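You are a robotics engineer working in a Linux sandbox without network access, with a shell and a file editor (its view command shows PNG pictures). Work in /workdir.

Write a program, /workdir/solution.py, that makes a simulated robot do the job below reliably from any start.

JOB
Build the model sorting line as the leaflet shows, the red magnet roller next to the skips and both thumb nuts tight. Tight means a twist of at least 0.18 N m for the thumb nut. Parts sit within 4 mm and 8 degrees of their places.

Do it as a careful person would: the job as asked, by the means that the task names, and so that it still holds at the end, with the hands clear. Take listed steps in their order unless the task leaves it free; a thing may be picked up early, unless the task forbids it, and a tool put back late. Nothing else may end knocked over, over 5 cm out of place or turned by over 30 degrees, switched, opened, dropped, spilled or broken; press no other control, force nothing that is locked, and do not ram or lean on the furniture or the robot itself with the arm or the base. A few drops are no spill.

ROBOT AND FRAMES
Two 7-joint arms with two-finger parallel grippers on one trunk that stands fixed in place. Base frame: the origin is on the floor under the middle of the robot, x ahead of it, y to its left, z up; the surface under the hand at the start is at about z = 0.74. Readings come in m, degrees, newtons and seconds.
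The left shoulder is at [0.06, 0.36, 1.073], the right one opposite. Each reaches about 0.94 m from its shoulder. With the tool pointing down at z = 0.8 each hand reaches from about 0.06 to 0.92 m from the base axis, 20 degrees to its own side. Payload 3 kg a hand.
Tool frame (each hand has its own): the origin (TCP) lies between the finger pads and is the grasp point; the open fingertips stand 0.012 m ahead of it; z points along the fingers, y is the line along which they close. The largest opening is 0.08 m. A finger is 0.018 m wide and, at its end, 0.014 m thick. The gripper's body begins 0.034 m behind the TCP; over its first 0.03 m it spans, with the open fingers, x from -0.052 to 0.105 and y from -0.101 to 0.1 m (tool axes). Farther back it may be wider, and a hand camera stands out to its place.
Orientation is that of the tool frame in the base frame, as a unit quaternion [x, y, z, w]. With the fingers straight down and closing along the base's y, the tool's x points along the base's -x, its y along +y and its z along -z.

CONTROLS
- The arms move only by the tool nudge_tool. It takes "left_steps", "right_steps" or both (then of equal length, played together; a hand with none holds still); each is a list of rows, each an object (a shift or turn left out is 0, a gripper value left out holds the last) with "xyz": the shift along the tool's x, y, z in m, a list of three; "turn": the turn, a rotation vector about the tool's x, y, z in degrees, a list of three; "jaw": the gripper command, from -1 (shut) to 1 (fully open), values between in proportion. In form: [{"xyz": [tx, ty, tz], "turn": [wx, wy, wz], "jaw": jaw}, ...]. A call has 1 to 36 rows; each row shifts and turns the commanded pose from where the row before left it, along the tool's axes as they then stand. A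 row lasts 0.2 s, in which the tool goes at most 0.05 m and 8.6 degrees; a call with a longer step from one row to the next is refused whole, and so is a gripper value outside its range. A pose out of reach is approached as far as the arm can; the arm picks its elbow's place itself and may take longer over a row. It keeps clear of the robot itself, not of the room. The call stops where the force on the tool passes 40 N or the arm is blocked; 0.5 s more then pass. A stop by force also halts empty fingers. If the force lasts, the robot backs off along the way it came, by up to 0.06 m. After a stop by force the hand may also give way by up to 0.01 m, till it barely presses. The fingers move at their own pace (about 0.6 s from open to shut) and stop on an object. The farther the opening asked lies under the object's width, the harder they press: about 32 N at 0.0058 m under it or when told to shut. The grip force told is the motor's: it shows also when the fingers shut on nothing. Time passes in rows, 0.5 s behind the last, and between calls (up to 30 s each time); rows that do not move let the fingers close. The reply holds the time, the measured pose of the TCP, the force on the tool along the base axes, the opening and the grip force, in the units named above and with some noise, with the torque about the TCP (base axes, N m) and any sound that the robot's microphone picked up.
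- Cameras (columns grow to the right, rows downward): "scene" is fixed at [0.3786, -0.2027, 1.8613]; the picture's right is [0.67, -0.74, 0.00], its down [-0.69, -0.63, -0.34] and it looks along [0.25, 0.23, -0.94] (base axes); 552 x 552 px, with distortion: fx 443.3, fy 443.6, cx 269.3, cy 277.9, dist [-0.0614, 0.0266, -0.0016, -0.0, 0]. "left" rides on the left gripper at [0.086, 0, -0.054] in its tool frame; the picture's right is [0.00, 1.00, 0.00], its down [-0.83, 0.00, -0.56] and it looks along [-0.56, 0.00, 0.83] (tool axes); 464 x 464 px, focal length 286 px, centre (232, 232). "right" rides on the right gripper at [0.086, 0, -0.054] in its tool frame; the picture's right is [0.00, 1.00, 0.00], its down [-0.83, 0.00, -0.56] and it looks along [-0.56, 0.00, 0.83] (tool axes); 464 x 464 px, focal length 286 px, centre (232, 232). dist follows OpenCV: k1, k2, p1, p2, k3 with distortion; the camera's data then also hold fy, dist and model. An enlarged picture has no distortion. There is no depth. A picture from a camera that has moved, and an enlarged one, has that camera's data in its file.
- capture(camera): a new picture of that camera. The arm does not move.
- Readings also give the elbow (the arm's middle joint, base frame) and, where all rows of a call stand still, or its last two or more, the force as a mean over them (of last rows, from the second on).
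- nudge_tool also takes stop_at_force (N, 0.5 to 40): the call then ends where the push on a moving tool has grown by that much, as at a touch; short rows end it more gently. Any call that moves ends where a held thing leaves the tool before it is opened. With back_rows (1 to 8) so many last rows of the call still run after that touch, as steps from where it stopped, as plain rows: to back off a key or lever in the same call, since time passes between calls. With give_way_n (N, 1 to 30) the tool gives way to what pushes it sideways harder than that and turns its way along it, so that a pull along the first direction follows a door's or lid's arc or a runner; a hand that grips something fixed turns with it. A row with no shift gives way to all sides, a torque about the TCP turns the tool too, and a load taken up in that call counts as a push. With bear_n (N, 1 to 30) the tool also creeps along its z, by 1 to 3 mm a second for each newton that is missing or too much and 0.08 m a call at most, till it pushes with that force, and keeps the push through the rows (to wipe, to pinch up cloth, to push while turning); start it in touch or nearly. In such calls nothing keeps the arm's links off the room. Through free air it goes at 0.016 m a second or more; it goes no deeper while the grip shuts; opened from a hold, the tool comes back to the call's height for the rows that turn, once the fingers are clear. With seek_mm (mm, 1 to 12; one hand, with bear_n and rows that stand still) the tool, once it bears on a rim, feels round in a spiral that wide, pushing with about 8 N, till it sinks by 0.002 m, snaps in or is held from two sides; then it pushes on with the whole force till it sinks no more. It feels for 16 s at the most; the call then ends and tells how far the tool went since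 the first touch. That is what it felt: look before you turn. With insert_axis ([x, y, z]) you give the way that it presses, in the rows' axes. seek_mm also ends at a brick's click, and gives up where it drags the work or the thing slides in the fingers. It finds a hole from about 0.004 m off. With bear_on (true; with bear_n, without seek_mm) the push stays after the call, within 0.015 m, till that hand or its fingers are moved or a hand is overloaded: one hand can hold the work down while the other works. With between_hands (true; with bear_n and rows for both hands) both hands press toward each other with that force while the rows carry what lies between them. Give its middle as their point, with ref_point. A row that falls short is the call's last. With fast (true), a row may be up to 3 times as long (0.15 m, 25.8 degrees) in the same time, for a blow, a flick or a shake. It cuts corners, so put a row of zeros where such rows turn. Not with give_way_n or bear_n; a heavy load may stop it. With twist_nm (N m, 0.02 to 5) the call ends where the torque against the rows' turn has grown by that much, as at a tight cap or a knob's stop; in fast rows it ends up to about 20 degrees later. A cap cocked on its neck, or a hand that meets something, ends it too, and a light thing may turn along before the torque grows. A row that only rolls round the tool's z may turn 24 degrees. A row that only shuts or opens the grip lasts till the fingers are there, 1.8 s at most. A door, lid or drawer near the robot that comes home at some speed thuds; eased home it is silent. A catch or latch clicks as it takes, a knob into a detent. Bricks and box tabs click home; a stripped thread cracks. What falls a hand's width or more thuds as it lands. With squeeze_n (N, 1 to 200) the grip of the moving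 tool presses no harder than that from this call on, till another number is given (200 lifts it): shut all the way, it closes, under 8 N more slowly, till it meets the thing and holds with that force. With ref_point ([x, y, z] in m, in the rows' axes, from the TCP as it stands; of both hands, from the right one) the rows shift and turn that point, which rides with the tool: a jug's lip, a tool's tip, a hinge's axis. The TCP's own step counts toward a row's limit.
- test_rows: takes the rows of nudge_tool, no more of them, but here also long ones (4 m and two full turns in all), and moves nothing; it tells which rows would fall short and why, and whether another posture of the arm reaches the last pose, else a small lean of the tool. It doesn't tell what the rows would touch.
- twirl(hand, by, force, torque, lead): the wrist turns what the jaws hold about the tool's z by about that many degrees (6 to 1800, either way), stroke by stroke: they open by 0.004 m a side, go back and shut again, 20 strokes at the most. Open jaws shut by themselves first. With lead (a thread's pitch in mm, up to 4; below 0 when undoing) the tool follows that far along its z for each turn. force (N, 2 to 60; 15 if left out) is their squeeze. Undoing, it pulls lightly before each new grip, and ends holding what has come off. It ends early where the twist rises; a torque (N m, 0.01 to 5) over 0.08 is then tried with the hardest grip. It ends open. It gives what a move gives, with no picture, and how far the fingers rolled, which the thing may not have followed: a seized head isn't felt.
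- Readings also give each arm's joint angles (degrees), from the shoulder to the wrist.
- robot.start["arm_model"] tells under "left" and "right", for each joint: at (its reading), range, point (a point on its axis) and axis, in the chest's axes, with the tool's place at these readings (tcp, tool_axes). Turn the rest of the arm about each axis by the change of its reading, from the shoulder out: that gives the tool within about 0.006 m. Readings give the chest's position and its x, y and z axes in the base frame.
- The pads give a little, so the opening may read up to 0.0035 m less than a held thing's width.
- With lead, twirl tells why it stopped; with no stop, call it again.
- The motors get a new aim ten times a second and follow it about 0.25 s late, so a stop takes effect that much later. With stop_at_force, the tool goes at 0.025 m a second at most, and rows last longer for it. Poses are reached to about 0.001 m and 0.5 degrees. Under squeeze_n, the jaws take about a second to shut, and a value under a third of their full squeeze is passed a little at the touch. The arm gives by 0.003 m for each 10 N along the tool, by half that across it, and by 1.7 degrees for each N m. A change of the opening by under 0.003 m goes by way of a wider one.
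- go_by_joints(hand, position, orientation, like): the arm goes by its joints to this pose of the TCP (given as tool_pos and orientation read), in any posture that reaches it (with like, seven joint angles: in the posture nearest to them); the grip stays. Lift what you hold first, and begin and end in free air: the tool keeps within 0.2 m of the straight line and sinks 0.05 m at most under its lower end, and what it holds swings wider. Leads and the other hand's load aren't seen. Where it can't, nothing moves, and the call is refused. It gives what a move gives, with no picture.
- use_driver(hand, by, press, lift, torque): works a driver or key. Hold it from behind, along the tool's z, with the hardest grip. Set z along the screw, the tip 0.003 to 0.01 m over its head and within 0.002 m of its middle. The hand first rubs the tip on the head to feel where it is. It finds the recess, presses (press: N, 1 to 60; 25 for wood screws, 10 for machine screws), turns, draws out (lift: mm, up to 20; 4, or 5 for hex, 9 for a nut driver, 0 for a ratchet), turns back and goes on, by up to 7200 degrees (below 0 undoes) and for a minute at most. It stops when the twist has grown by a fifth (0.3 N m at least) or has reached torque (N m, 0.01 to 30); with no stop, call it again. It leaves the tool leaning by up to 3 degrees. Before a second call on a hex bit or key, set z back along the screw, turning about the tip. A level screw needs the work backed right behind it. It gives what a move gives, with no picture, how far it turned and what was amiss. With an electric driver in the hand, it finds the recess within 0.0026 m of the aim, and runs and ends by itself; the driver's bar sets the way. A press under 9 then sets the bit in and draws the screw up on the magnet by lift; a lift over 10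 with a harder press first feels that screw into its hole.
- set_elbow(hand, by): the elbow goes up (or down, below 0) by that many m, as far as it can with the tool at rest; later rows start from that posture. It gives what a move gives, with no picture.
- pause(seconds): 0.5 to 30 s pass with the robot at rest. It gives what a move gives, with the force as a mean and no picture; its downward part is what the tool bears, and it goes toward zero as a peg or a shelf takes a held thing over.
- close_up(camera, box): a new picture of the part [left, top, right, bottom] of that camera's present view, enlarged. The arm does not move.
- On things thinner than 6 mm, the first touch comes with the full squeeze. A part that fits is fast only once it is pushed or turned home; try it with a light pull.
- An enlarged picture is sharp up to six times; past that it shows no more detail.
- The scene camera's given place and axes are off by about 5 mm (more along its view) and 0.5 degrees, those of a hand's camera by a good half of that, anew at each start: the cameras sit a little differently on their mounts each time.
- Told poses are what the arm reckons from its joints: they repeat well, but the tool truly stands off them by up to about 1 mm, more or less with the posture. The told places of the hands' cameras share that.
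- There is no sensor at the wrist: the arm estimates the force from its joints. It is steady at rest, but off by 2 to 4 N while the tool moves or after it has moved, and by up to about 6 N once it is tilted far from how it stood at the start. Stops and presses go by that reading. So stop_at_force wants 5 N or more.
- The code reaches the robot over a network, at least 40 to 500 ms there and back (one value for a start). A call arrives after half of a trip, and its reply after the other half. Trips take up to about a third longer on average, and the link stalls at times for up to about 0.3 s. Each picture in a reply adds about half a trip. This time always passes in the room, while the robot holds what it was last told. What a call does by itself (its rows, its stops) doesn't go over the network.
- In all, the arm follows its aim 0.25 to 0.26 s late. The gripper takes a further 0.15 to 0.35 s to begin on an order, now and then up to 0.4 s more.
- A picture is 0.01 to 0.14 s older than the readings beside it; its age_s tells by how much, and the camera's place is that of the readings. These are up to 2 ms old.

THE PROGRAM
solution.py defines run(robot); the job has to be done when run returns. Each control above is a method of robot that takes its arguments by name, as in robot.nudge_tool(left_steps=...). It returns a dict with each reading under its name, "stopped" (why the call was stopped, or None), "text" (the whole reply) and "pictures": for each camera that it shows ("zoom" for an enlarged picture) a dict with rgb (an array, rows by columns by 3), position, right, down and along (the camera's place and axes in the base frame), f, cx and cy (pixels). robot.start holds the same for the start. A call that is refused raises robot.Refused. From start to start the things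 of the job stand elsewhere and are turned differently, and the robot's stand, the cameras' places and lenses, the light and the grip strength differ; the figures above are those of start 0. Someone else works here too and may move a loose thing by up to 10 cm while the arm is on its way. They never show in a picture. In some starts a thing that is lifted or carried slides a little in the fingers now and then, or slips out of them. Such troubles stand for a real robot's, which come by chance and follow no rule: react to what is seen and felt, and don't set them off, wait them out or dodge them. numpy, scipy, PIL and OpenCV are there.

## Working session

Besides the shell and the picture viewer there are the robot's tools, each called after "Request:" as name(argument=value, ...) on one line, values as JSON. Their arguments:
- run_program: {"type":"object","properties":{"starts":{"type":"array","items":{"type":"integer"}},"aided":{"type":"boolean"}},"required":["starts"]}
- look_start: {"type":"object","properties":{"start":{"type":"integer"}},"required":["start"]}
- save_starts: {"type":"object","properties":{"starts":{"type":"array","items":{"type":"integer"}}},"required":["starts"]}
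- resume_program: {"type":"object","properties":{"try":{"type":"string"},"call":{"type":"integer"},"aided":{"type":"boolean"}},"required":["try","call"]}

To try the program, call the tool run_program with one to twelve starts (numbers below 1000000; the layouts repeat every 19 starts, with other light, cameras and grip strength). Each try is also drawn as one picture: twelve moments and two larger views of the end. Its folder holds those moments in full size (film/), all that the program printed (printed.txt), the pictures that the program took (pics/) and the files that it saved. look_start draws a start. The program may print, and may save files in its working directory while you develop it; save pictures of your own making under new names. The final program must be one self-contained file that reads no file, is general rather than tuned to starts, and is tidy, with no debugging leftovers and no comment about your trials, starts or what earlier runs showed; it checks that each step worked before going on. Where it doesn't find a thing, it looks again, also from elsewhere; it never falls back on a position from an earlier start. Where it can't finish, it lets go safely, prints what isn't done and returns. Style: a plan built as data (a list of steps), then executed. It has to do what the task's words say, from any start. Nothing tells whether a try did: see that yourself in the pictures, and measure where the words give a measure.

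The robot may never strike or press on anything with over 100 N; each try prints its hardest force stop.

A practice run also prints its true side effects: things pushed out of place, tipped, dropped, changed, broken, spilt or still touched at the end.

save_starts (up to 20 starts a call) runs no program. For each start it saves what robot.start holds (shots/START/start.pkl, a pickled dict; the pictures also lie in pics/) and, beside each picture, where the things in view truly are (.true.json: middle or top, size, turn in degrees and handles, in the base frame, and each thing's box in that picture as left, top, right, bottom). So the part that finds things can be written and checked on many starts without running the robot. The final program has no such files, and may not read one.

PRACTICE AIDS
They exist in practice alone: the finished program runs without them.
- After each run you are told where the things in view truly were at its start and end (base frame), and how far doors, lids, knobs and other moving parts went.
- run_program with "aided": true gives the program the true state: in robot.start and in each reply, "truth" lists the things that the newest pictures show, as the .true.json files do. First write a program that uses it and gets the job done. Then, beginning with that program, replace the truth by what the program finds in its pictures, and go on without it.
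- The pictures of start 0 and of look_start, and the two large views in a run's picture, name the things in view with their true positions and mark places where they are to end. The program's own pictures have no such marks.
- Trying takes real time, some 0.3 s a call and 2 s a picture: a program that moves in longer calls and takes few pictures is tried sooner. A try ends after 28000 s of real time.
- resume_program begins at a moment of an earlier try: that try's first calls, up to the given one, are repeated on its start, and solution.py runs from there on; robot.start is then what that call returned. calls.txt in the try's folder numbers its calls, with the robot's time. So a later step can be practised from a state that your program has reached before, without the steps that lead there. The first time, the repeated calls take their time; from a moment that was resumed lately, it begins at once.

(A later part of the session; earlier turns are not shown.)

```bash
cd /workdir && cat src/30_vision.py src/40_arm.py
```

```text
# ---------------------------------------------------------------------------
# Vision
# ---------------------------------------------------------------------------

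def tint(rgb):
    """Colour without brightness."""
    return (rgb + 8) / (rgb.sum(axis=-1, keepdims=True) + 24)


def off_colour(rgb, paint):
    return np.linalg.norm(tint(rgb) - tint(np.array(COLOURS[paint], float)), axis=-1)


def painted(rgb, paint):
    """Which colours are clearly those of a paint."""
    value = rgb.max(axis=-1)
    chroma, warmth = value - rgb.min(axis=-1), (rgb[..., 0] + 8) / (rgb[..., 2] + 8)
    if paint == "black":
        return (value < 66) & (chroma < 10 + value * 0.25)
    if paint == "slate":
        return (value < 132) & (warmth < 1.15) & (warmth > 0.55)
    off = off_colour(rgb, paint)
    if paint == "white":
        return (value > 80) & (warmth > 1.1) & (warmth < 1.43) & (off < 0.06)
    rivals = np.min([off_colour(rgb, other) for other in COLOURS if other != paint], axis=0)
    return (off <= rivals) & (off < (0.06 if paint == "wood" else 0.2))


def paint_score(rgb, paint):
    """How well each colour could be a paint in light, shade or sheen, from 0 to 1."""
    value, off = rgb.max(axis=-1), off_colour(rgb, paint)
    if paint == "black":
        return ramp(value, 105, 75) * ramp(value - rgb.min(axis=-1), 45, 28)
    if paint == "slate":
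        return ramp(value, 165, 130) * ramp(off, 0.17, 0.12) * ramp(rgb[..., 0] - rgb[..., 2], 22, 10)
    if paint == "white":
        return ramp(value, 55, 90) * ramp(off, 0.085, 0.055)
    return ramp(off, 0.26, 0.14)


def edge_match(inside, outside, paint):
    """How well the colours on the two sides of an edge suit the border of a paint."""
    brighter = np.log((outside.mean(axis=-1) + 12) / (inside.mean(axis=-1) + 12))
    if paint == "steel":
        return np.ones_like(brighter)
    if paint == "rim":
        return ramp(brighter, 0.05, 0.3)
    if paint == "step":
        return ramp(brighter, -0.03, -0.15)
    match = paint_score(inside, paint)
    if paint == "black":
        return match * ramp(brighter, 0.1, 0.45)
    if paint == "slate":
        return match * ramp((outside - inside) @ (1, 0, -1), 10, 25)
    if paint == "white":
        return match
    off = off_colour(outside, paint)
    return match * ramp(off - off_colour(inside, paint), 0.02, 0.1) * ramp(off, 0.07, 0.17)


class View:
    """A picture from a hand camera, its colours balanced by a gain, and where the tool stood."""

    def __init__(self, picture, arm, gain):
        self.smooth = cv2.GaussianBlur(np.asarray(picture["rgb"], np.float32), (0, 0), 0.8) * np.float32(gain)
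        self.size = np.array(self.smooth.shape[1::-1])
        self.focal = float(picture["f"])
        self.middle = np.array([picture["cx"], picture["cy"]], float) - 0.5
        self.arm, self.tool = arm, arm.tool
        self.fingers = fingers(arm.tool, arm.opening)
        self.mask = functools.cache(lambda paint: painted(self.smooth, paint))

    @property
    def camera(self):
        return self.tool @ self.arm.mount

    def project(self, points):
        """Pixels and depths of base-frame points."""
        local = moved(inverse(self.camera), points)
        depth = np.maximum(local[..., 2], 1e-3)
        return local[..., :2] / depth[..., None] * self.focal + self.middle, depth

    def shows(self, pixels, margin=0):
        return np.all((pixels >= margin) & (pixels <= self.size - 1 - margin), axis=-1)

    def on_level(self, pixel, height):
        """Where the ray through a pixel meets a level plane."""
        ray, eye = self.camera[:3, :3] @ np.r_[(pixel - self.middle) / self.focal, 1], self.camera[:3, 3]
        return eye + ray * (height - eye[2]) / min(ray[2], -0.05)

    def draw(self, items, paint=None, grow=0):
        """The silhouette of placed shapes, or what shows of one of their paints."""
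        image = np.zeros(self.size[::-1], np.uint8)
        pieces = [(*self.project(moved(place, solid.corners)), solid.paint) for shape, place in items
                  for solid in shape.solids]
        for pixels, depth, own in sorted(pieces, key=lambda piece: -piece[1].mean()):
            if depth.max() > 0.01:
                outline = cv2.convexHull(np.round(np.clip(pixels, -4000, 4000) * 16).astype(np.int32))
                cv2.fillConvexPoly(image, outline, int(paint in (None, own)), shift=4)
        return cv2.dilate(image, np.ones((2 * grow + 1,) * 2, np.uint8)) > 0

    def cover(self, shape, place, others):
        """Of a shape's painted surface: the share that this view could show, and the share of that found painted."""
        paint, eye = shape.solids[0].paint, self.camera[:3, 3]
        points = np.vstack([solid.skin[::3] for solid in shape.solids if solid.paint == paint])
        points = moved(place, points[~shape.blocks(moved(inverse(place), eye),
                                                   points + unit(moved(inverse(place), eye) - points) * 0.5 * MM)])
        pixels = self.project(points)[0]
        visible = self.shows(pixels) & ~hidden(eye, points + unit(eye - points) * MM, [*others, *self.fingers])
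        inner = cv2.erode(np.uint8(self.draw([(shape, place)], paint)), np.ones((3, 3), np.uint8))
        columns, rows = np.round(pixels[visible]).astype(int).T
        colours = self.smooth[rows, columns][inner[rows, columns] > 0]
        return visible.mean(), paint_score(colours, paint).mean() if len(colours) else 0.0


def hidden(eye, points, items):
    """Which points lie behind one of the placed shapes."""
    result = np.zeros(len(points), bool)
    for shape, place in items:
        result |= shape.blocks(moved(inverse(place), eye), moved(inverse(place), points))
    return result


class Edges:
    """The edge samples of a shape that one view should show, and where it does show them."""

    def __init__(self, shape, place, view, others=()):
        self.view = view
        eye = moved(inverse(place), view.camera[:3, 3])
        sight = unit(shape.points - eye)
        facing = [(normals * sight).sum(axis=1) for normals in (shape.first, shape.second)]
        rim = shape.paints == "rim"
        pixels, depth = view.project(moved(place, shape.points))
        chosen = np.where(rim, facing[0] < -0.2, facing[0] * facing[1] < 0) & view.shows(pixels, 3)
        chosen = np.flatnonzero(chosen & (depth > 0.03))
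        points, sight, rim, paints = shape.points[chosen], sight[chosen], rim[chosen], shape.paints[chosen]
        outward = np.cross(shape.tangents[chosen], sight)
        foreshortening = np.linalg.norm(outward, axis=1)
        hint = shape.second[chosen] + shape.first[chosen] * ~rim[:, None]
        outward = unit(outward) * np.sign((outward * hint).sum(axis=1))[:, None]
        margin = outward * (2.5 * depth[chosen] / view.focal)[:, None]
        keep = ~shape.blocks(eye, points + (outward * 0.05 - sight) * MM + shape.first[chosen] * rim[:, None] * 0.1 * MM)
        for paint in set(paints) - {"rim"}:
            keep &= ~((paints == paint) & shape.blocks(eye, points + margin + sight * 0.3, paint))
        for side in (margin, -margin):
            keep &= ~hidden(view.camera[:3, 3], moved(place, points + side - sight * MM), [*others, *view.fingers])
        self.points, self.outward, self.paints = points[keep], outward[keep], paints[keep]
        self.lengths = (shape.lengths[chosen] * foreshortening)[keep]
        self.outline = ~np.isin(self.paints, ("rim", "step"))

    def search(self, place, reach):
        """Looks across each sample, up to reach (m) to either side, for the matching change of colour."""
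        view = self.view
        pixels, depth = view.project(moved(place, self.points))
        self.normals = unit(view.project(moved(place, self.points + self.outward * 0.1 * MM))[0] - pixels)
        self.pixel_size = depth / view.focal
        limit = np.clip(reach / self.pixel_size, 2.5, 70)
        offsets = np.arange(-int(limit.max()) - 4, int(limit.max()) + 5)
        across = pixels[:, None] + self.normals[:, None] * offsets[:, None]
        sideways = self.normals[:, None, ::-1] * [1, -1]
        colours = sum(cv2.remap(view.smooth, (across + sideways * step).astype(np.float32), None, cv2.INTER_LINEAR,
                                borderMode=cv2.BORDER_REPLICATE) for step in (-1.5, 0, 1.5)) / 3
        slope = np.linalg.norm(np.gradient(colours, axis=1), axis=2)
        inside, outside = np.roll(colours, 3, axis=1), np.roll(colours, -3, axis=1)
        match = np.ones_like(slope)
        for paint in set(self.paints):
            rows = self.paints == paint
            match[rows] = edge_match(inside[rows], outside[rows], paint)
        peak = (slope >= np.roll(slope, 1, axis=1)) & (slope > np.roll(slope, -1, axis=1))
        strength = peak * match * ramp(slope, 1.5, 4) * slope / (slope + 8) * view.shows(across, 1)
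        nearness = np.maximum(0, 1 - 0.6 * (offsets / limit[:, None]) ** 2) * (abs(offsets) <= limit[:, None])
        best = np.clip((strength * nearness).argmax(axis=1), 1, len(offsets) - 2)
        rows = np.arange(len(best))
        before, top, after = (slope[rows, best + step] for step in (-1, 0, 1))
        fine = np.clip(0.5 * (before - after) / np.minimum(before - 2 * top + after, -1e-6), -0.5, 0.5)
        light, dark = outside[rows, best].sum(axis=1) + 1, inside[rows, best].sum(axis=1) + 1
        fine += 0.35 * (light - dark) / (light + dark)  # a bright side bleeds into a dark one
        self.found = pixels + self.normals * (offsets[best] + fine)[:, None]
        self.trust = ramp((strength * (nearness > 0))[rows, best], 0.05, 0.35)

    def misses(self, place):
        """How far (m) the found edges lie outside the shape's edges."""
        pixels = self.view.project(moved(place, self.points))[0]
        return ((self.found - pixels) * self.normals).sum(axis=1) * self.pixel_size


class Fit(NamedTuple):
    place: np.ndarray
    support: float  # the share of the expected edges that were found in place
    evidence: float  # the length (m) of those found, less that of the others


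def fit_shape(shape, place, views, firm, others=(), reaches=(4, 2, 1, 0.5), prior=None):
    """Moves a shape until its edges lie on the edges in the views.

    The result is drawn toward the prior (by default the starting place) as firmly as given;
    others are (shape, place) pairs that may hide parts of it.
    """
    prior = place if prior is None else prior
    sets = []
    for reach in np.array(reaches) * MM:
        sets = [edges for edges in (Edges(shape, place, view, others) for view in views) if len(edges.points)]
        for edges in sets:
            edges.search(place, reach)
        for tolerance in reach * np.array([0.8, 0.5, 0.3, 0.3]):
            stiffness, pull = firm.copy(), -firm @ to_twist(inverse(prior) @ place)
            for edges in sets:
                misses = edges.misses(place)
                noise = np.hypot(0.4 * edges.pixel_size, 0.1 * MM)
                weights = edges.trust * edges.lengths / (8 * MM) / noise ** 2
                weights /= (1 + (misses / np.maximum(tolerance, 2 * noise)) ** 2) ** 2
                slopes = np.c_[edges.outward, np.cross(edges.points, edges.outward)]
                swell = 0.5 * edges.pixel_size * edges.outline  # blur may widen or narrow a whole outline
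                shared = slopes.T @ (swell * weights) / (1 + swell ** 2 @ weights)
                stiffness += slopes.T @ (slopes * weights[:, None]) - np.outer(shared, slopes.T @ (swell * weights))
                pull += slopes.T @ (misses * weights) - shared * (swell @ (misses * weights))
            place = place @ from_twist(np.linalg.solve(stiffness, pull))
    expected = sum(edges.lengths.sum() for edges in sets)
    found = sum(edges.lengths[(edges.trust > 0.3) & (abs(edges.misses(place)) < edges.pixel_size + 0.25 * MM)].sum()
                for edges in sets)
    return Fit(place, found / max(expected, 30 * MM), 2 * found - expected)


def likely_places(kind, view, votes, pixel, level):
    """For each way of lying, the best matches of a part's silhouette to the votes for its paint round a pixel."""
    shape, matches = kind.shape, []
    spot = np.r_[view.on_level(pixel, level + 15 * MM)[:2], level]
    margin = int(np.clip(shape.radius * view.focal / view.project(spot)[1], 12, 100))
    votes = cv2.copyMakeBorder(np.float32(votes), *[margin] * 4, cv2.BORDER_CONSTANT, value=0.4)
    for rest, attitude in attitudes(kind):
        place = kind.resting(attitude, spot)
        silhouette = view.draw([(shape, place)], kind.paint)
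        if silhouette.sum() < 30:
            continue
        grown = cv2.dilate(np.uint8(silhouette), np.ones((7, 7), np.uint8))
        left, top, width, height = cv2.boundingRect(grown)
        inner, outer = (np.float32(image[top:top + height, left:left + width]) for image in (silhouette, grown))
        template = inner / inner.sum() - (outer - inner) / max(1, (outer - inner).sum())
        window = votes[top:top + height + 2 * margin, left:left + width + 2 * margin]
        _, score, _, corner = cv2.minMaxLoc(cv2.matchTemplate(window, template, cv2.TM_CCORR))
        middle = moved(place, shape.centre)
        found = view.on_level(view.project(middle)[0] + corner - margin, middle[2])
        matches.append((score + 0.1 * (rest == 0), rest, pose(found - middle) @ place))
    chosen, least = [], max([0.35] + [match[0] - 0.2 for match in matches])
    for score, rest, place in sorted(matches, key=lambda match: -match[0]):
        rivals = [other for way, other in chosen if way == rest]
        if score > least and len(rivals) < 2 and all(
                gap(kind.nearest_twin(other, place), other)[1] > 25 for other in rivals):
            chosen.append((rest, place))
    return [place for _, place in chosen]


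@functools.cache
def attitudes(kind):
    """The ways in which a part may lie (by the number of the rest), leaving out those that look alike."""
    step, found = (6 if kind.shape.radius > 65 * MM else 10), []
    twins = kind.twins[:, :3, :3]
    for (rest, up), yaw in itertools.product(enumerate(kind.rests), range(0, 360, step)):
        attitude = turn(Z, yaw) @ aligning(up, Z)
        alike = [np.einsum("ij,kij->k", other[:3, :3], attitude[:3, :3] @ twins).max() for _, other in found]
        if max(alike, default=0) < 1 + 2 * np.cos(np.radians(step * 0.8)):
            found.append((rest, attitude))
    return found


# ---------------------------------------------------------------------------
# One arm, with its gripper and camera
# ---------------------------------------------------------------------------

ACROSS = 0.22  # how far (m) a hand may reach over to the other side

# How a part may have turned (degrees) and slid (mm along the tool's x and z) between the pads.
SLIDES = [(pitch, x, z) for pitch in (0, -7, 7, -16, 16, -28, 28) for x, z in ((0, 0), (0, 4), (-4, 1), (4, 1), (0, 9))]


class Setback(Exception):
    """Something did not go as planned; the step may be tried again."""


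class Held(NamedTuple):
    kind: Kind
    grasp: Grasp


def jaw(opening):
    return min(1.0, 2 * opening / WIDEST - 1)


class Arm:
    def __init__(self, robot, name):
        self.robot, self.name = robot, name
        self.side = 1 if name == "left" else -1
        self.mount, self.offset, self.gain = NOMINAL_MOUNT, np.zeros(3), np.ones(3)
        self.held = None
        self.read(robot.start)
        model = robot.start["arm_model"][name]
        joints, tool_z = np.array(model["point"]), self.tool[:3, 2]
        self.shoulder = np.array(robot.start["chest position"]) + joints[0] @ np.array(robot.start["chest axes"])
        self.stretch = np.linalg.norm(joints[3] - joints[0]) + np.linalg.norm(joints[4] - joints[3])
        self.tool_length = (model["tcp"] - joints[4]) @ tool_z
        self.wrist_offset = np.linalg.norm(np.cross(model["tcp"] - joints[4], tool_z))
        self.roll_sign = np.sign(model["axis"][6] @ tool_z)
        self.roll_middle, self.roll_span = np.mean(model["range"][6]), np.ptp(model["range"][6]) / 2

    def read(self, reply):
        def reading(name):
            return reply[f"{self.name}_{name}"]

        self.tool = pose(reading("tool_pos") + self.offset, Rotation.from_quat(reading("orientation")).as_matrix())
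        self.opening, self.roll = reading("opening"), reading("joint angles")[6]
        self.force, self.torque = np.array(reading("wrist_force")), np.array(reading("torque"))

    def call(self, control, **arguments):
        try:
            reply = getattr(self.robot, control)(**arguments)
        except self.robot.Refused as refusal:
            raise Setback(f"{control} was refused: {refusal}") from refusal
        self.read(reply)
        return reply

    def load(self, tool=None):
        """The held part as a placed shape, with the tool at a pose or where it is."""
        tool = self.tool if tool is None else tool
        return [(self.held.kind.shape, tool @ inverse(self.held.grasp.tool))] if self.held else []

    # -- reach ----------------------------------------------------------------

    def posture(self, tool):
        """Reach to spare (m), the wrist's roll and the wrist's bearing from the shoulder (degrees) at a pose."""
        to_shoulder = self.shoulder - moved(tool, -Z * self.tool_length)
        x, y, z = to_shoulder @ tool[:3, :3]
        spare = self.stretch - np.hypot(np.hypot(x, y) - self.wrist_offset, z)
        roll = self.roll_middle + wrapped(-self.roll_sign * np.degrees(np.arctan2(y, x)) - self.roll_middle)
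        return spare, roll, np.degrees(np.arctan2(-to_shoulder[1], -to_shoulder[0]))

    def strain(self, tool):
        """0 for an easy pose, more for an awkward one, infinite for one out of reach."""
        spare, roll, _ = self.posture(tool)
        to_stop = self.roll_span - abs(roll - self.roll_middle)
        if spare < 3 * MM or to_stop < 10 or tool[1, 3] * self.side < -ACROSS:
            return np.inf
        return 1.5 * ramp(spare, 18 * MM, 0) + ramp(to_stop, 35, 10) + abs(roll) / 900

    def sweep(self, start, goal):
        """Poses from start to goal along a straight line, turning the way that the wrist can."""
        swings = [aligning(-Z, tool[:3, 2]) for tool in (start, goal)]
        levelled = [inverse(swing) @ tool @ DOWN for swing, tool in zip(swings, (start, goal))]
        yaws = [np.degrees(np.arctan2(tool[1, 0], tool[0, 0])) for tool in levelled]
        _, roll, bearing = np.subtract(self.posture(goal), (0, self.roll, self.posture(start)[2]))
        rough = bearing - self.roll_sign * roll
        yaw = rough + wrapped(yaws[1] - yaws[0] - rough)
        swings = [to_twist(swing) for swing in swings]
        offset = goal[:3, 3] - start[:3, 3]
        count = 1 + int(max(np.linalg.norm(offset) / 0.029, (abs(yaw) + angle_between(start[:3, 2], goal[:3, 2])) / 8.3))
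        return [pose(start[:3, 3] + offset * part) @ from_twist(swings[0] + (swings[1] - swings[0]) * part)
                @ turn(Z, yaws[0] + yaw * part) @ DOWN for part in np.arange(1, count + 1) / count]

    # -- motion ---------------------------------------------------------------

    def nudge(self, rows, **limits):
        """Runs the rows, and says why they were stopped, if they were."""
        for first in range(0, len(rows), 36):
            reply = self.call("nudge_tool", **{f"{self.name}_steps": rows[first:first + 36]}, **limits)
            if self.held and self.opening < max(self.held.grasp.width - 6 * MM, self.held.grasp.width / 3):
                kind, self.held = self.held.kind, None
                raise Setback(f"the {kind.name} slipped out of the fingers")
            if reply["stopped"]:
                return reply["stopped"]
        return None

    def glide(self, poses, step=30, opening=None, **limits):
        """Goes through the poses in rows of at most step mm, and says why it was stopped, if it was."""
        rows, here = [], self.tool
        for goal in poses:
            distance, angle = gap(here, goal)
            count = 1 + int(max(distance / (step * MM), angle / min(8.4, step)))
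            start, twist = here, to_twist(inverse(here) @ goal)
            for part in np.arange(1, count + 1) / count:
                there = start @ from_twist(twist * part)
                row, here = to_twist(inverse(here) @ there), there
                rows.append({"xyz": row[:3].tolist(), "turn": np.degrees(row[3:]).tolist()})
        if opening is not None:
            rows[0]["jaw"] = jaw(opening)
        return self.nudge([*rows, {}], **limits)

    def move(self, poses, within=2.0, step=30, opening=None):
        """Goes through free air, and corrects the last pose until it is met within so many mm."""
        for _ in range(3):
            stopped = self.glide(poses, step, opening)
            if stopped:
                raise Setback(f"the {self.name} arm was stopped: {stopped}")
            poses, opening = poses[-1:], None
            distance, angle = gap(self.tool, poses[0])
            if distance < within * MM and angle < within:
                return
        if distance > max(within, 5) * MM or angle > 4:
            raise Setback(f"the {self.name} arm does not reach its pose")

    def set_jaws(self, opening):
        self.nudge([{"jaw": jaw(opening)}, {}])

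    def let_go(self, opening):
        self.held = None
        self.set_jaws(opening)

    def press(self, force, **search):
        """Bears straight down with a force."""
        return self.nudge([{}] * 6, bear_n=force, insert_axis=(-self.tool[2, :3]).tolist(), **search)

    # -- camera ---------------------------------------------------------------

    def look(self):
        """The whole view, balanced on the wood of the board where enough of it shows."""
        picture = self.robot.capture(camera=self.name)["pictures"][self.name]
        view = View(picture, self, self.gain)
        wood = view.smooth[view.mask("wood")]
        if len(wood) > 3000:
            self.gain = self.gain * COLOURS["wood"] / np.median(wood, axis=0)
        return View(picture, self, self.gain)

    def close_up(self, view, points):
        """An enlarged picture of the part of the view round the points, exposed like the view."""
        pixels = np.clip(view.project(points)[0], 0, view.size)
        half = int(np.clip(np.ptp(pixels, axis=0).max() * 0.55 + 8, 39, view.size.min() / 2))
        if half > 0.36 * view.size.min():
            return view
        middle = (pixels.min(axis=0) + pixels.max(axis=0)) / 2
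        left, top = (int(value) - half for value in np.clip(middle, half, view.size - half))
        box_px = [left, top, left + 2 * half, top + 2 * half]
        picture = self.robot.close_up(camera=self.name, box=box_px)["pictures"]["zoom"]
        exposure = view.smooth[top:top + 2 * half, left:left + 2 * half].mean() / (picture["rgb"] * self.gain).mean()
        return View(picture, self, self.gain * exposure)

    def calibrate(self, view, base):
        """Finds how the camera sits, from the open pads and the level base; returns the base's fit."""
        halves = [BASE.corners[BASE.corners[:, 1] * side > 0] for side in SIDES]
        base_views = [view] + [self.close_up(view, moved(base, half)) for half in halves]
        pad_views = [self.close_up(view, moved(self.tool, pad.corners)) for pad in OPEN_PADS.solids]
        for pad_view in pad_views:
            pad_view.fingers = [(Shape([SHANK]), place) for _, place in pad_view.fingers]
        fit = fit_shape(BASE, base, base_views, firmness(10, 3), reaches=(6, 4, 2, 1, 0.5, 0.5))
        seen = inverse(view.camera) @ fit.place
        for reaches in ((8, 6, 4, 2, 1), (3, 2, 1, 0.5), (1, 0.5)):
            self.mount = inverse(self.tool) @ turned_about(view.camera, aligning((view.camera @ seen)[:3, 2], Z))
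            pads = fit_shape(OPEN_PADS, self.tool, pad_views, firmness(4, (0.01, 0.01, 0.4)), reaches=reaches)
            self.mount = inverse(pads.place) @ view.camera
        return fit._replace(place=view.camera @ seen, support=min(fit.support, pads.support + 0.2))

    def measure_held(self, view, others):
        """Finds how the part now sits between the pads."""
        kind, grasp = self.held
        (shape, place), = self.load()
        views = [self.close_up(view, moved(place, shape.corners))]
        firm = firmness((5, 0.5, 5), (1.5, 10, 1.5), grasp.tool)
        best = None
        for pitch, x, z in SLIDES:
            slid = self.tool @ shift(x, 0, z) @ turn(Y, pitch) @ inverse(grasp.tool)
            fit = fit_shape(shape, slid, views, firm, others, (4, 2.5, 1.5, 1, 0.5))
            if best is None or fit.evidence > best.evidence + 8 * MM:
                best = fit
            if best.support > 0.95 or (best.support > 0.75 and pitch):
                break
        if best.support < 0.5:
            raise Setback(f"the {kind.name} is not seen in the fingers")
        self.held = Held(kind, grasp._replace(tool=inverse(best.place) @ self.tool))


def viewpoint(point, distance, pitch, yaw):
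    """The tool pose whose camera faces a point; at a pitch of 0 the fingers hang straight down."""
    attitude = turn(Z, yaw) @ turn(Y, pitch) @ DOWN
    return pose(point) @ attitude @ pose(-moved(NOMINAL_MOUNT, Z * distance))
```

```bash
cd /workdir && cat src/50_bench.py src/60_planner.py
```

```text
# ---------------------------------------------------------------------------
# What stands on the table
# ---------------------------------------------------------------------------

KIT = {FRAME: 2, ROLLER: 4, MAGNET_ROLLER: 1, YELLOW_SKIP: 1, GREEN_SKIP: 1, CHUTE: 1, PILLAR: 2, BRIDGE: 1, NUT: 2}
WELL_SEEN = 0.6


class Thing:
    """A loose part. A doubted one was missing at the last look, but is still kept clear of."""

    def __init__(self, kind, place):
        self.kind, self.place, self.doubted = kind, place, False

    @property
    def middle(self):
        return moved(self.place, self.kind.shape.centre)


class Bench:
    """The base's pose, the parts built into it and the loose ones, as last seen."""

    def __init__(self):
        self.base, self.first_base, self.built, self.loose = None, None, [], []

    def ground(self):
        return [(TABLE, self.base), (BOARD, self.base)]

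    def standing(self, without=None):
        """All that stands on the table or the board, as placed shapes."""
        items = [(shape, self.base) for shape in (BASE, HOLDERS, LEAFLET) if shape is not without]
        items += [(kind.shape, self.base @ seat) for kind, seat in self.built]
        return items + [(thing.kind.shape, thing.place) for thing in self.loose if thing is not without]

    def in_sight(self, without=None):
        """Those of them that may hide a part from a camera."""
        doubted = [thing.place for thing in self.loose if thing.doubted]
        return [(shape, place) for shape, place in self.standing(without)
                if shape is not LEAFLET and not any(place is other for other in doubted)]

    def at_hand(self, kind):
        return [thing for thing in self.loose if thing.kind is kind and not thing.doubted]

    def lacking(self, kind):
        return KIT[kind] - len(self.at_hand(kind)) - sum(other is kind for other, _ in self.built)

    def find_base(self, view, level):
        """The base's pose if the view shows it, else None."""
        mask = view.mask("slate") & ~view.draw(view.fingers, grow=3)
        for pixel, area in blobs(view, mask, level):
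            places = likely_places(BASE_PLATE, view, mask, pixel, level) if area > 0.012 else []
            for place, offset in itertools.product(places, (0, -5, 5)):
                rough = fit_shape(BASE, shift(offset) @ place, [view], firmness(20, (1, 1, 10)), reaches=(16, 10, 6, 3, 2, 1))
                if rough.support > 0.8:
                    return rough.place
        return None

    def refit_base(self, views, others=()):
        """Measures the base again; it has a little play between its stops."""
        shape = base_shape(tuple(tuple(np.round(seat[:2, 3] / MM)) for _, seat in self.built if seat[2, 3] < 0))
        fit = fit_shape(shape, self.base, views, firmness((1, 1, 0.4), (0.1, 0.1, 0.4)),
                        [*self.in_sight(BASE), *others], (3, 2, 1, 0.5), self.first_base)
        if fit.support > WELL_SEEN:
            self.base = fit.place

    def scan(self, arm):
        """Checks the known parts against a new picture, and looks in it for those that are lacking."""
        view = arm.look()
        for thing in self.loose:
            share, fill = view.cover(thing.kind.shape, thing.place, self.in_sight(thing))
            thing.doubted |= share > 0.5 and fill < 0.55
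        self.search(view)
        return view

    def search(self, view):
        for paint in sorted(dict.fromkeys(kind.paint for kind in KIT), key=lambda paint: paint == "black"):
            tried = []
            while self.add_one(view, paint, tried):
                pass

    def add_one(self, view, paint, tried):
        """Tries to make out one more lacking part of a paint; says whether there may be more to try."""
        kinds = [kind for kind in KIT if kind.paint == paint and self.lacking(kind) > 0]
        if not kinds:
            return False
        level = moved(self.base, Z * BOARD_TOP * MM)[2]
        parts = [item for item in self.in_sight() if item[0] not in (BASE, HOLDERS)]
        known = view.draw(view.fingers, grow=3) | view.draw(parts, paint, grow=3)
        if paint in ("black", "white"):
            known |= view.draw([(LEAFLET, self.base), (LABEL, self.base)], grow=3)
        votes = np.where(known | (view.draw(parts) & ~view.mask(paint)), 0.4, view.mask(paint))
        for pixel, area in blobs(view, view.mask(paint) & ~known, level):
            x, y, _ = moved(inverse(self.base), view.on_level(pixel, level + 15 * MM))
            largest = 5 * max(kind.shape.radius for kind in kinds) ** 2
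            if (2e-4 < area < largest and -0.4 < x < 0.33 and abs(y) < 0.65
                    and all(np.linalg.norm(pixel - other) > 5 for other in tried)):
                tried.append(pixel)
                floor = moved(self.base, Z * floor_at(x / MM, y / MM) * MM)[2]
                self.make_out(view, [(kind, place) for kind in kinds
                                     for place in likely_places(kind, view, votes, pixel, floor)])
                return True
        return False

    def make_out(self, view, guesses):
        """Fits the guesses, first to the view and then to an enlargement, and keeps the best if it is good."""
        others, close = self.in_sight(), view
        for reaches, least in (((8, 5, 3, 2), 0.5), ((3, 2, 1, 0.5), WELL_SEEN)):
            fits = []
            for kind, place in guesses:
                upright = inverse(place) @ pose(moved(place, kind.shape.centre))
                fit = fit_shape(kind.shape, place, [close], firmness((15, 15, 3), (4, 4, 15), upright), others, reaches)
                share, fill = view.cover(kind.shape, fit.place, others)
                if fit.support > least and share > 0.45 and fill > 0.6 and self.could_lie(kind, fit.place):
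                    toppled = fit.place[2, 2] < 0.7 and kind.spindle is None
                    fits.append((fit.evidence - (kind.off_rest(fit.place) + 45 * toppled) * MM, kind, fit.place))
            if not fits:
                return
            guesses = [(kind, place) for _, kind, place in sorted(fits, key=lambda fit: -fit[0])]
            kind, place = guesses[0]
            if close is view and least < WELL_SEEN:
                close = view.arm.close_up(view, moved(place, kind.shape.corners))
        found = Thing(kind, kind.righted(place))
        doubted = [thing for thing in self.loose if thing.kind is kind and thing.doubted]
        if len(doubted) >= self.lacking(kind):
            self.loose.remove(min(doubted, key=lambda thing: np.linalg.norm(thing.middle - found.middle)))
        self.loose.append(found)

    def could_lie(self, kind, place):
        """Whether a part could rest so: near something that bears it, and not sunk into anything."""
        fixed = Obstacles([(shape, self.base) for shape in (TABLE, BOARD, BASE, LEAFLET)])
        return (fixed.clearance([(kind.shape, lifted(place, 8))], MM) > 0
                and Obstacles(self.ground() + self.standing()).clearance([(kind.shape, place)], 9 * MM) < 8 * MM)

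    def examine(self, arm, thing):
        """Measures a loose part again from close by."""
        view, shape = self.scan(arm), thing.kind.shape
        if thing in self.loose and not thing.doubted:
            close = arm.close_up(view, moved(thing.place, shape.corners))
            fit = fit_shape(shape, thing.place, [close], firmness(3, 3, pose(shape.centre)), self.in_sight(thing))
            if fit.support > WELL_SEEN:
                thing.place = thing.kind.righted(fit.place)
                return
            thing.doubted = True
            self.search(view)
        raise Setback(f"the {thing.kind.name} is not where it was")

    def sight(self, view, kind, starts):
        """The best fit of a part from several starting poses, in an enlargement of the view."""
        close = view.arm.close_up(view, np.vstack([moved(start, kind.shape.corners) for start in starts]))
        firm = firmness(2, 2, pose(kind.shape.centre))
        return max((fit_shape(kind.shape, start, [close], firm, self.in_sight()) for start in starts),
                   key=lambda fit: fit.evidence)


def floor_at(x, y):
    """The height of what a loose part would lie on, all in mm in the base's frame."""
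    for solid in (BASE.solids[0], BOARD.solids[0]):
        low, high = solid.corners.min(axis=0) / MM, solid.corners.max(axis=0) / MM
        if low[0] < x < high[0] and low[1] < y < high[1]:
            return high[2]
    return TABLE_TOP


def blobs(view, mask, level):
    """The patches of a mask, largest first: a pixel in each and its area (m2) at the level."""
    mask = cv2.morphologyEx(np.uint8(mask), cv2.MORPH_OPEN, np.ones((3, 3), np.uint8))
    _, _, stats, pixels = cv2.connectedComponentsWithStats(mask)
    found = [(pixel, count * (view.project(view.on_level(pixel, level))[1] / view.focal) ** 2)
             for pixel, count in zip(pixels[1:], stats[1:, cv2.CC_STAT_AREA])]
    return sorted(found, key=lambda blob: -blob[1])


# ---------------------------------------------------------------------------
# Choosing grasps and ways
# ---------------------------------------------------------------------------

class Stance(NamedTuple):
    """Where the tool takes or leaves a part, and how wide the fingers are to open there."""
    cost: float
    tool: np.ndarray
    opening: float
    place: np.ndarray


def way_out(tool):
    """The poses by which the open hand leaves a part: back along its fingers, then up."""
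    back = tool @ shift(z=-22)
    return [back, lifted(back, 48)]


class Site:
    """A part's pose among its surroundings, where it is to be taken (with a lean, if need be) or left."""

    def __init__(self, bench, kind, place, thing=None):
        self.kind, self.place, self.taking = kind, place, thing is not None
        self.ground, self.others = Obstacles(bench.ground()), Obstacles(bench.standing(thing))
        self.part = Obstacles([(kind.shape, place)])
        self.foot = moved(place, kind.shape.corners)[:, 2].min()

    def stance(self, arm, grasp, limit=np.inf):
        """The cheapest stance that is within reach, clear of everything and costs less than the limit, or None."""
        best, places = None, self.place @ self.kind.twins
        tools = places @ grasp.tool
        tilts = np.degrees(np.arccos(np.clip(-tools[:, 2, 2], -1, 1)))
        turning = np.degrees(np.arccos(np.clip(tools[:, :3, 0] @ arm.tool[:3, 0], -1, 1)))
        costs = tilts / 45 + turning / 900
        for index in np.argsort(costs):
            if tilts[index] > 62 or costs[index] >= limit or tools[index, 1, 3] * arm.side < -ACROSS:
                continue
            for lean in (0, 3, 6, 9, 13) if self.taking else (0,):
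                tool = tools[index]
                if lean:
                    tool = turned_about(tool, turn(np.cross(tool[:3, 3] - arm.shoulder, Z), lean), np.r_[tool[:2, 3], self.foot])
                strain = arm.strain(tool)
                if costs[index] + lean / 8 + strain < limit:
                    tightness, opening = self.tightness(tool, grasp.width)
                    cost = costs[index] + lean / 8 + strain + tightness
                    if cost < limit:
                        limit, best = cost, Stance(cost, tool, opening, places[index])
                if strain < 0.3:
                    break
        return best

    def tightness(self, tool, width):
        """A cost for how little room the gripper has, and the opening that leaves the most."""
        back, high = way_out(tool)
        poses = [tool, tool @ shift(z=-10), back, lifted(back, 22), high]
        hands = [(HAND, at) for at in poses]
        hand_room = 10 * MM
        for obstacles in (self.ground, self.part, self.others):
            hand_room = obstacles.clearance(hands, hand_room) if hand_room > 2.5 * MM else 0
        if hand_room <= 2.5 * MM or self.ground.clearance(fingers(tool, width), MM) < MM:
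            return np.inf, None
        best, best_room = None, 0.4 * MM
        for extra in (20, 14, 10, 7, 5) if self.taking else (12, 8, 5, 3):
            opening = min(width + extra * MM, WIDEST)
            pair = [finger for at in poses for finger in fingers(at, opening)]
            room = self.part.clearance(pair, self.others.clearance(pair, 6 * MM))
            if room > best_room:
                best, best_room = opening, room
            if room > 5.5 * MM:
                break
        if best is None:
            return np.inf, None
        return ramp(hand_room, 10 * MM, 2.5 * MM) + 1.5 * ramp(best_room, 4 * MM, 0), best


def best_grasp(arm, source, goal, grasps, limit=np.inf):
    """The cheapest grasp, with its cost, by which an arm gets a part from one site to another."""
    best = None
    for grasp in sorted(grasps, key=lambda grasp: grasp.cost):
        take = source.stance(arm, grasp, limit - grasp.cost)
        leave = take and goal.stance(arm, grasp, limit - grasp.cost - take.cost)
        if leave:
            limit, best = grasp.cost + take.cost + leave.cost, grasp
    return limit, best


def free_way(bench, arm, goal, opening):
    """Poses that lead up, across and down to the goal, clear of all that is known to stand about."""
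    def bulk(tool):
        return [(HAND, tool), *fingers(tool, opening), *arm.load(tool)]

    def lowest(tool):
        return min(moved(place, shape.corners)[:, 2].min() for shape, place in bulk(tool))

    def raised(tool, height):
        return pose(Z * max(0.0, height - lowest(tool))) @ tool

    obstacles = Obstacles(bench.standing() if bench.base is not None else [])
    hop = arm.sweep(arm.tool, goal)
    if len(hop) <= 2 and all(obstacles.clearance(bulk(tool), 3 * MM) > 2 * MM for tool in hop):
        return hop
    floor = min(lowest(arm.tool), lowest(goal)) if bench.base is None else moved(bench.base, Z * 92 * MM)[2]
    for drawn_in, height in itertools.product((0, 0.1, 0.2), floor + np.array([0, 0.03, 0.05, 0.08])):
        start, end = raised(arm.tool, height), raised(goal, height)
        inward = pose(-X * drawn_in)
        across = [raised(tool, height) for tool in arm.sweep(inward @ start, inward @ end)]
        if drawn_in:
            parts = np.linspace(0.2, 1, 5)
            across = [*(pose(-X * drawn_in * part) @ start for part in parts), *across,
                      *(pose(-X * drawn_in * (1 - part)) @ end for part in parts)]
        room = min([15 * MM] + [0.8 * obstacles.clearance(bulk(tool), 20 * MM) for tool in (start, end)
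                                if height > floor + 0.07])
        if all(obstacles.clearance(bulk(tool), room) >= room for tool in across):
            return [start, start, *across, goal]
    raise Setback("there is no free way")
```

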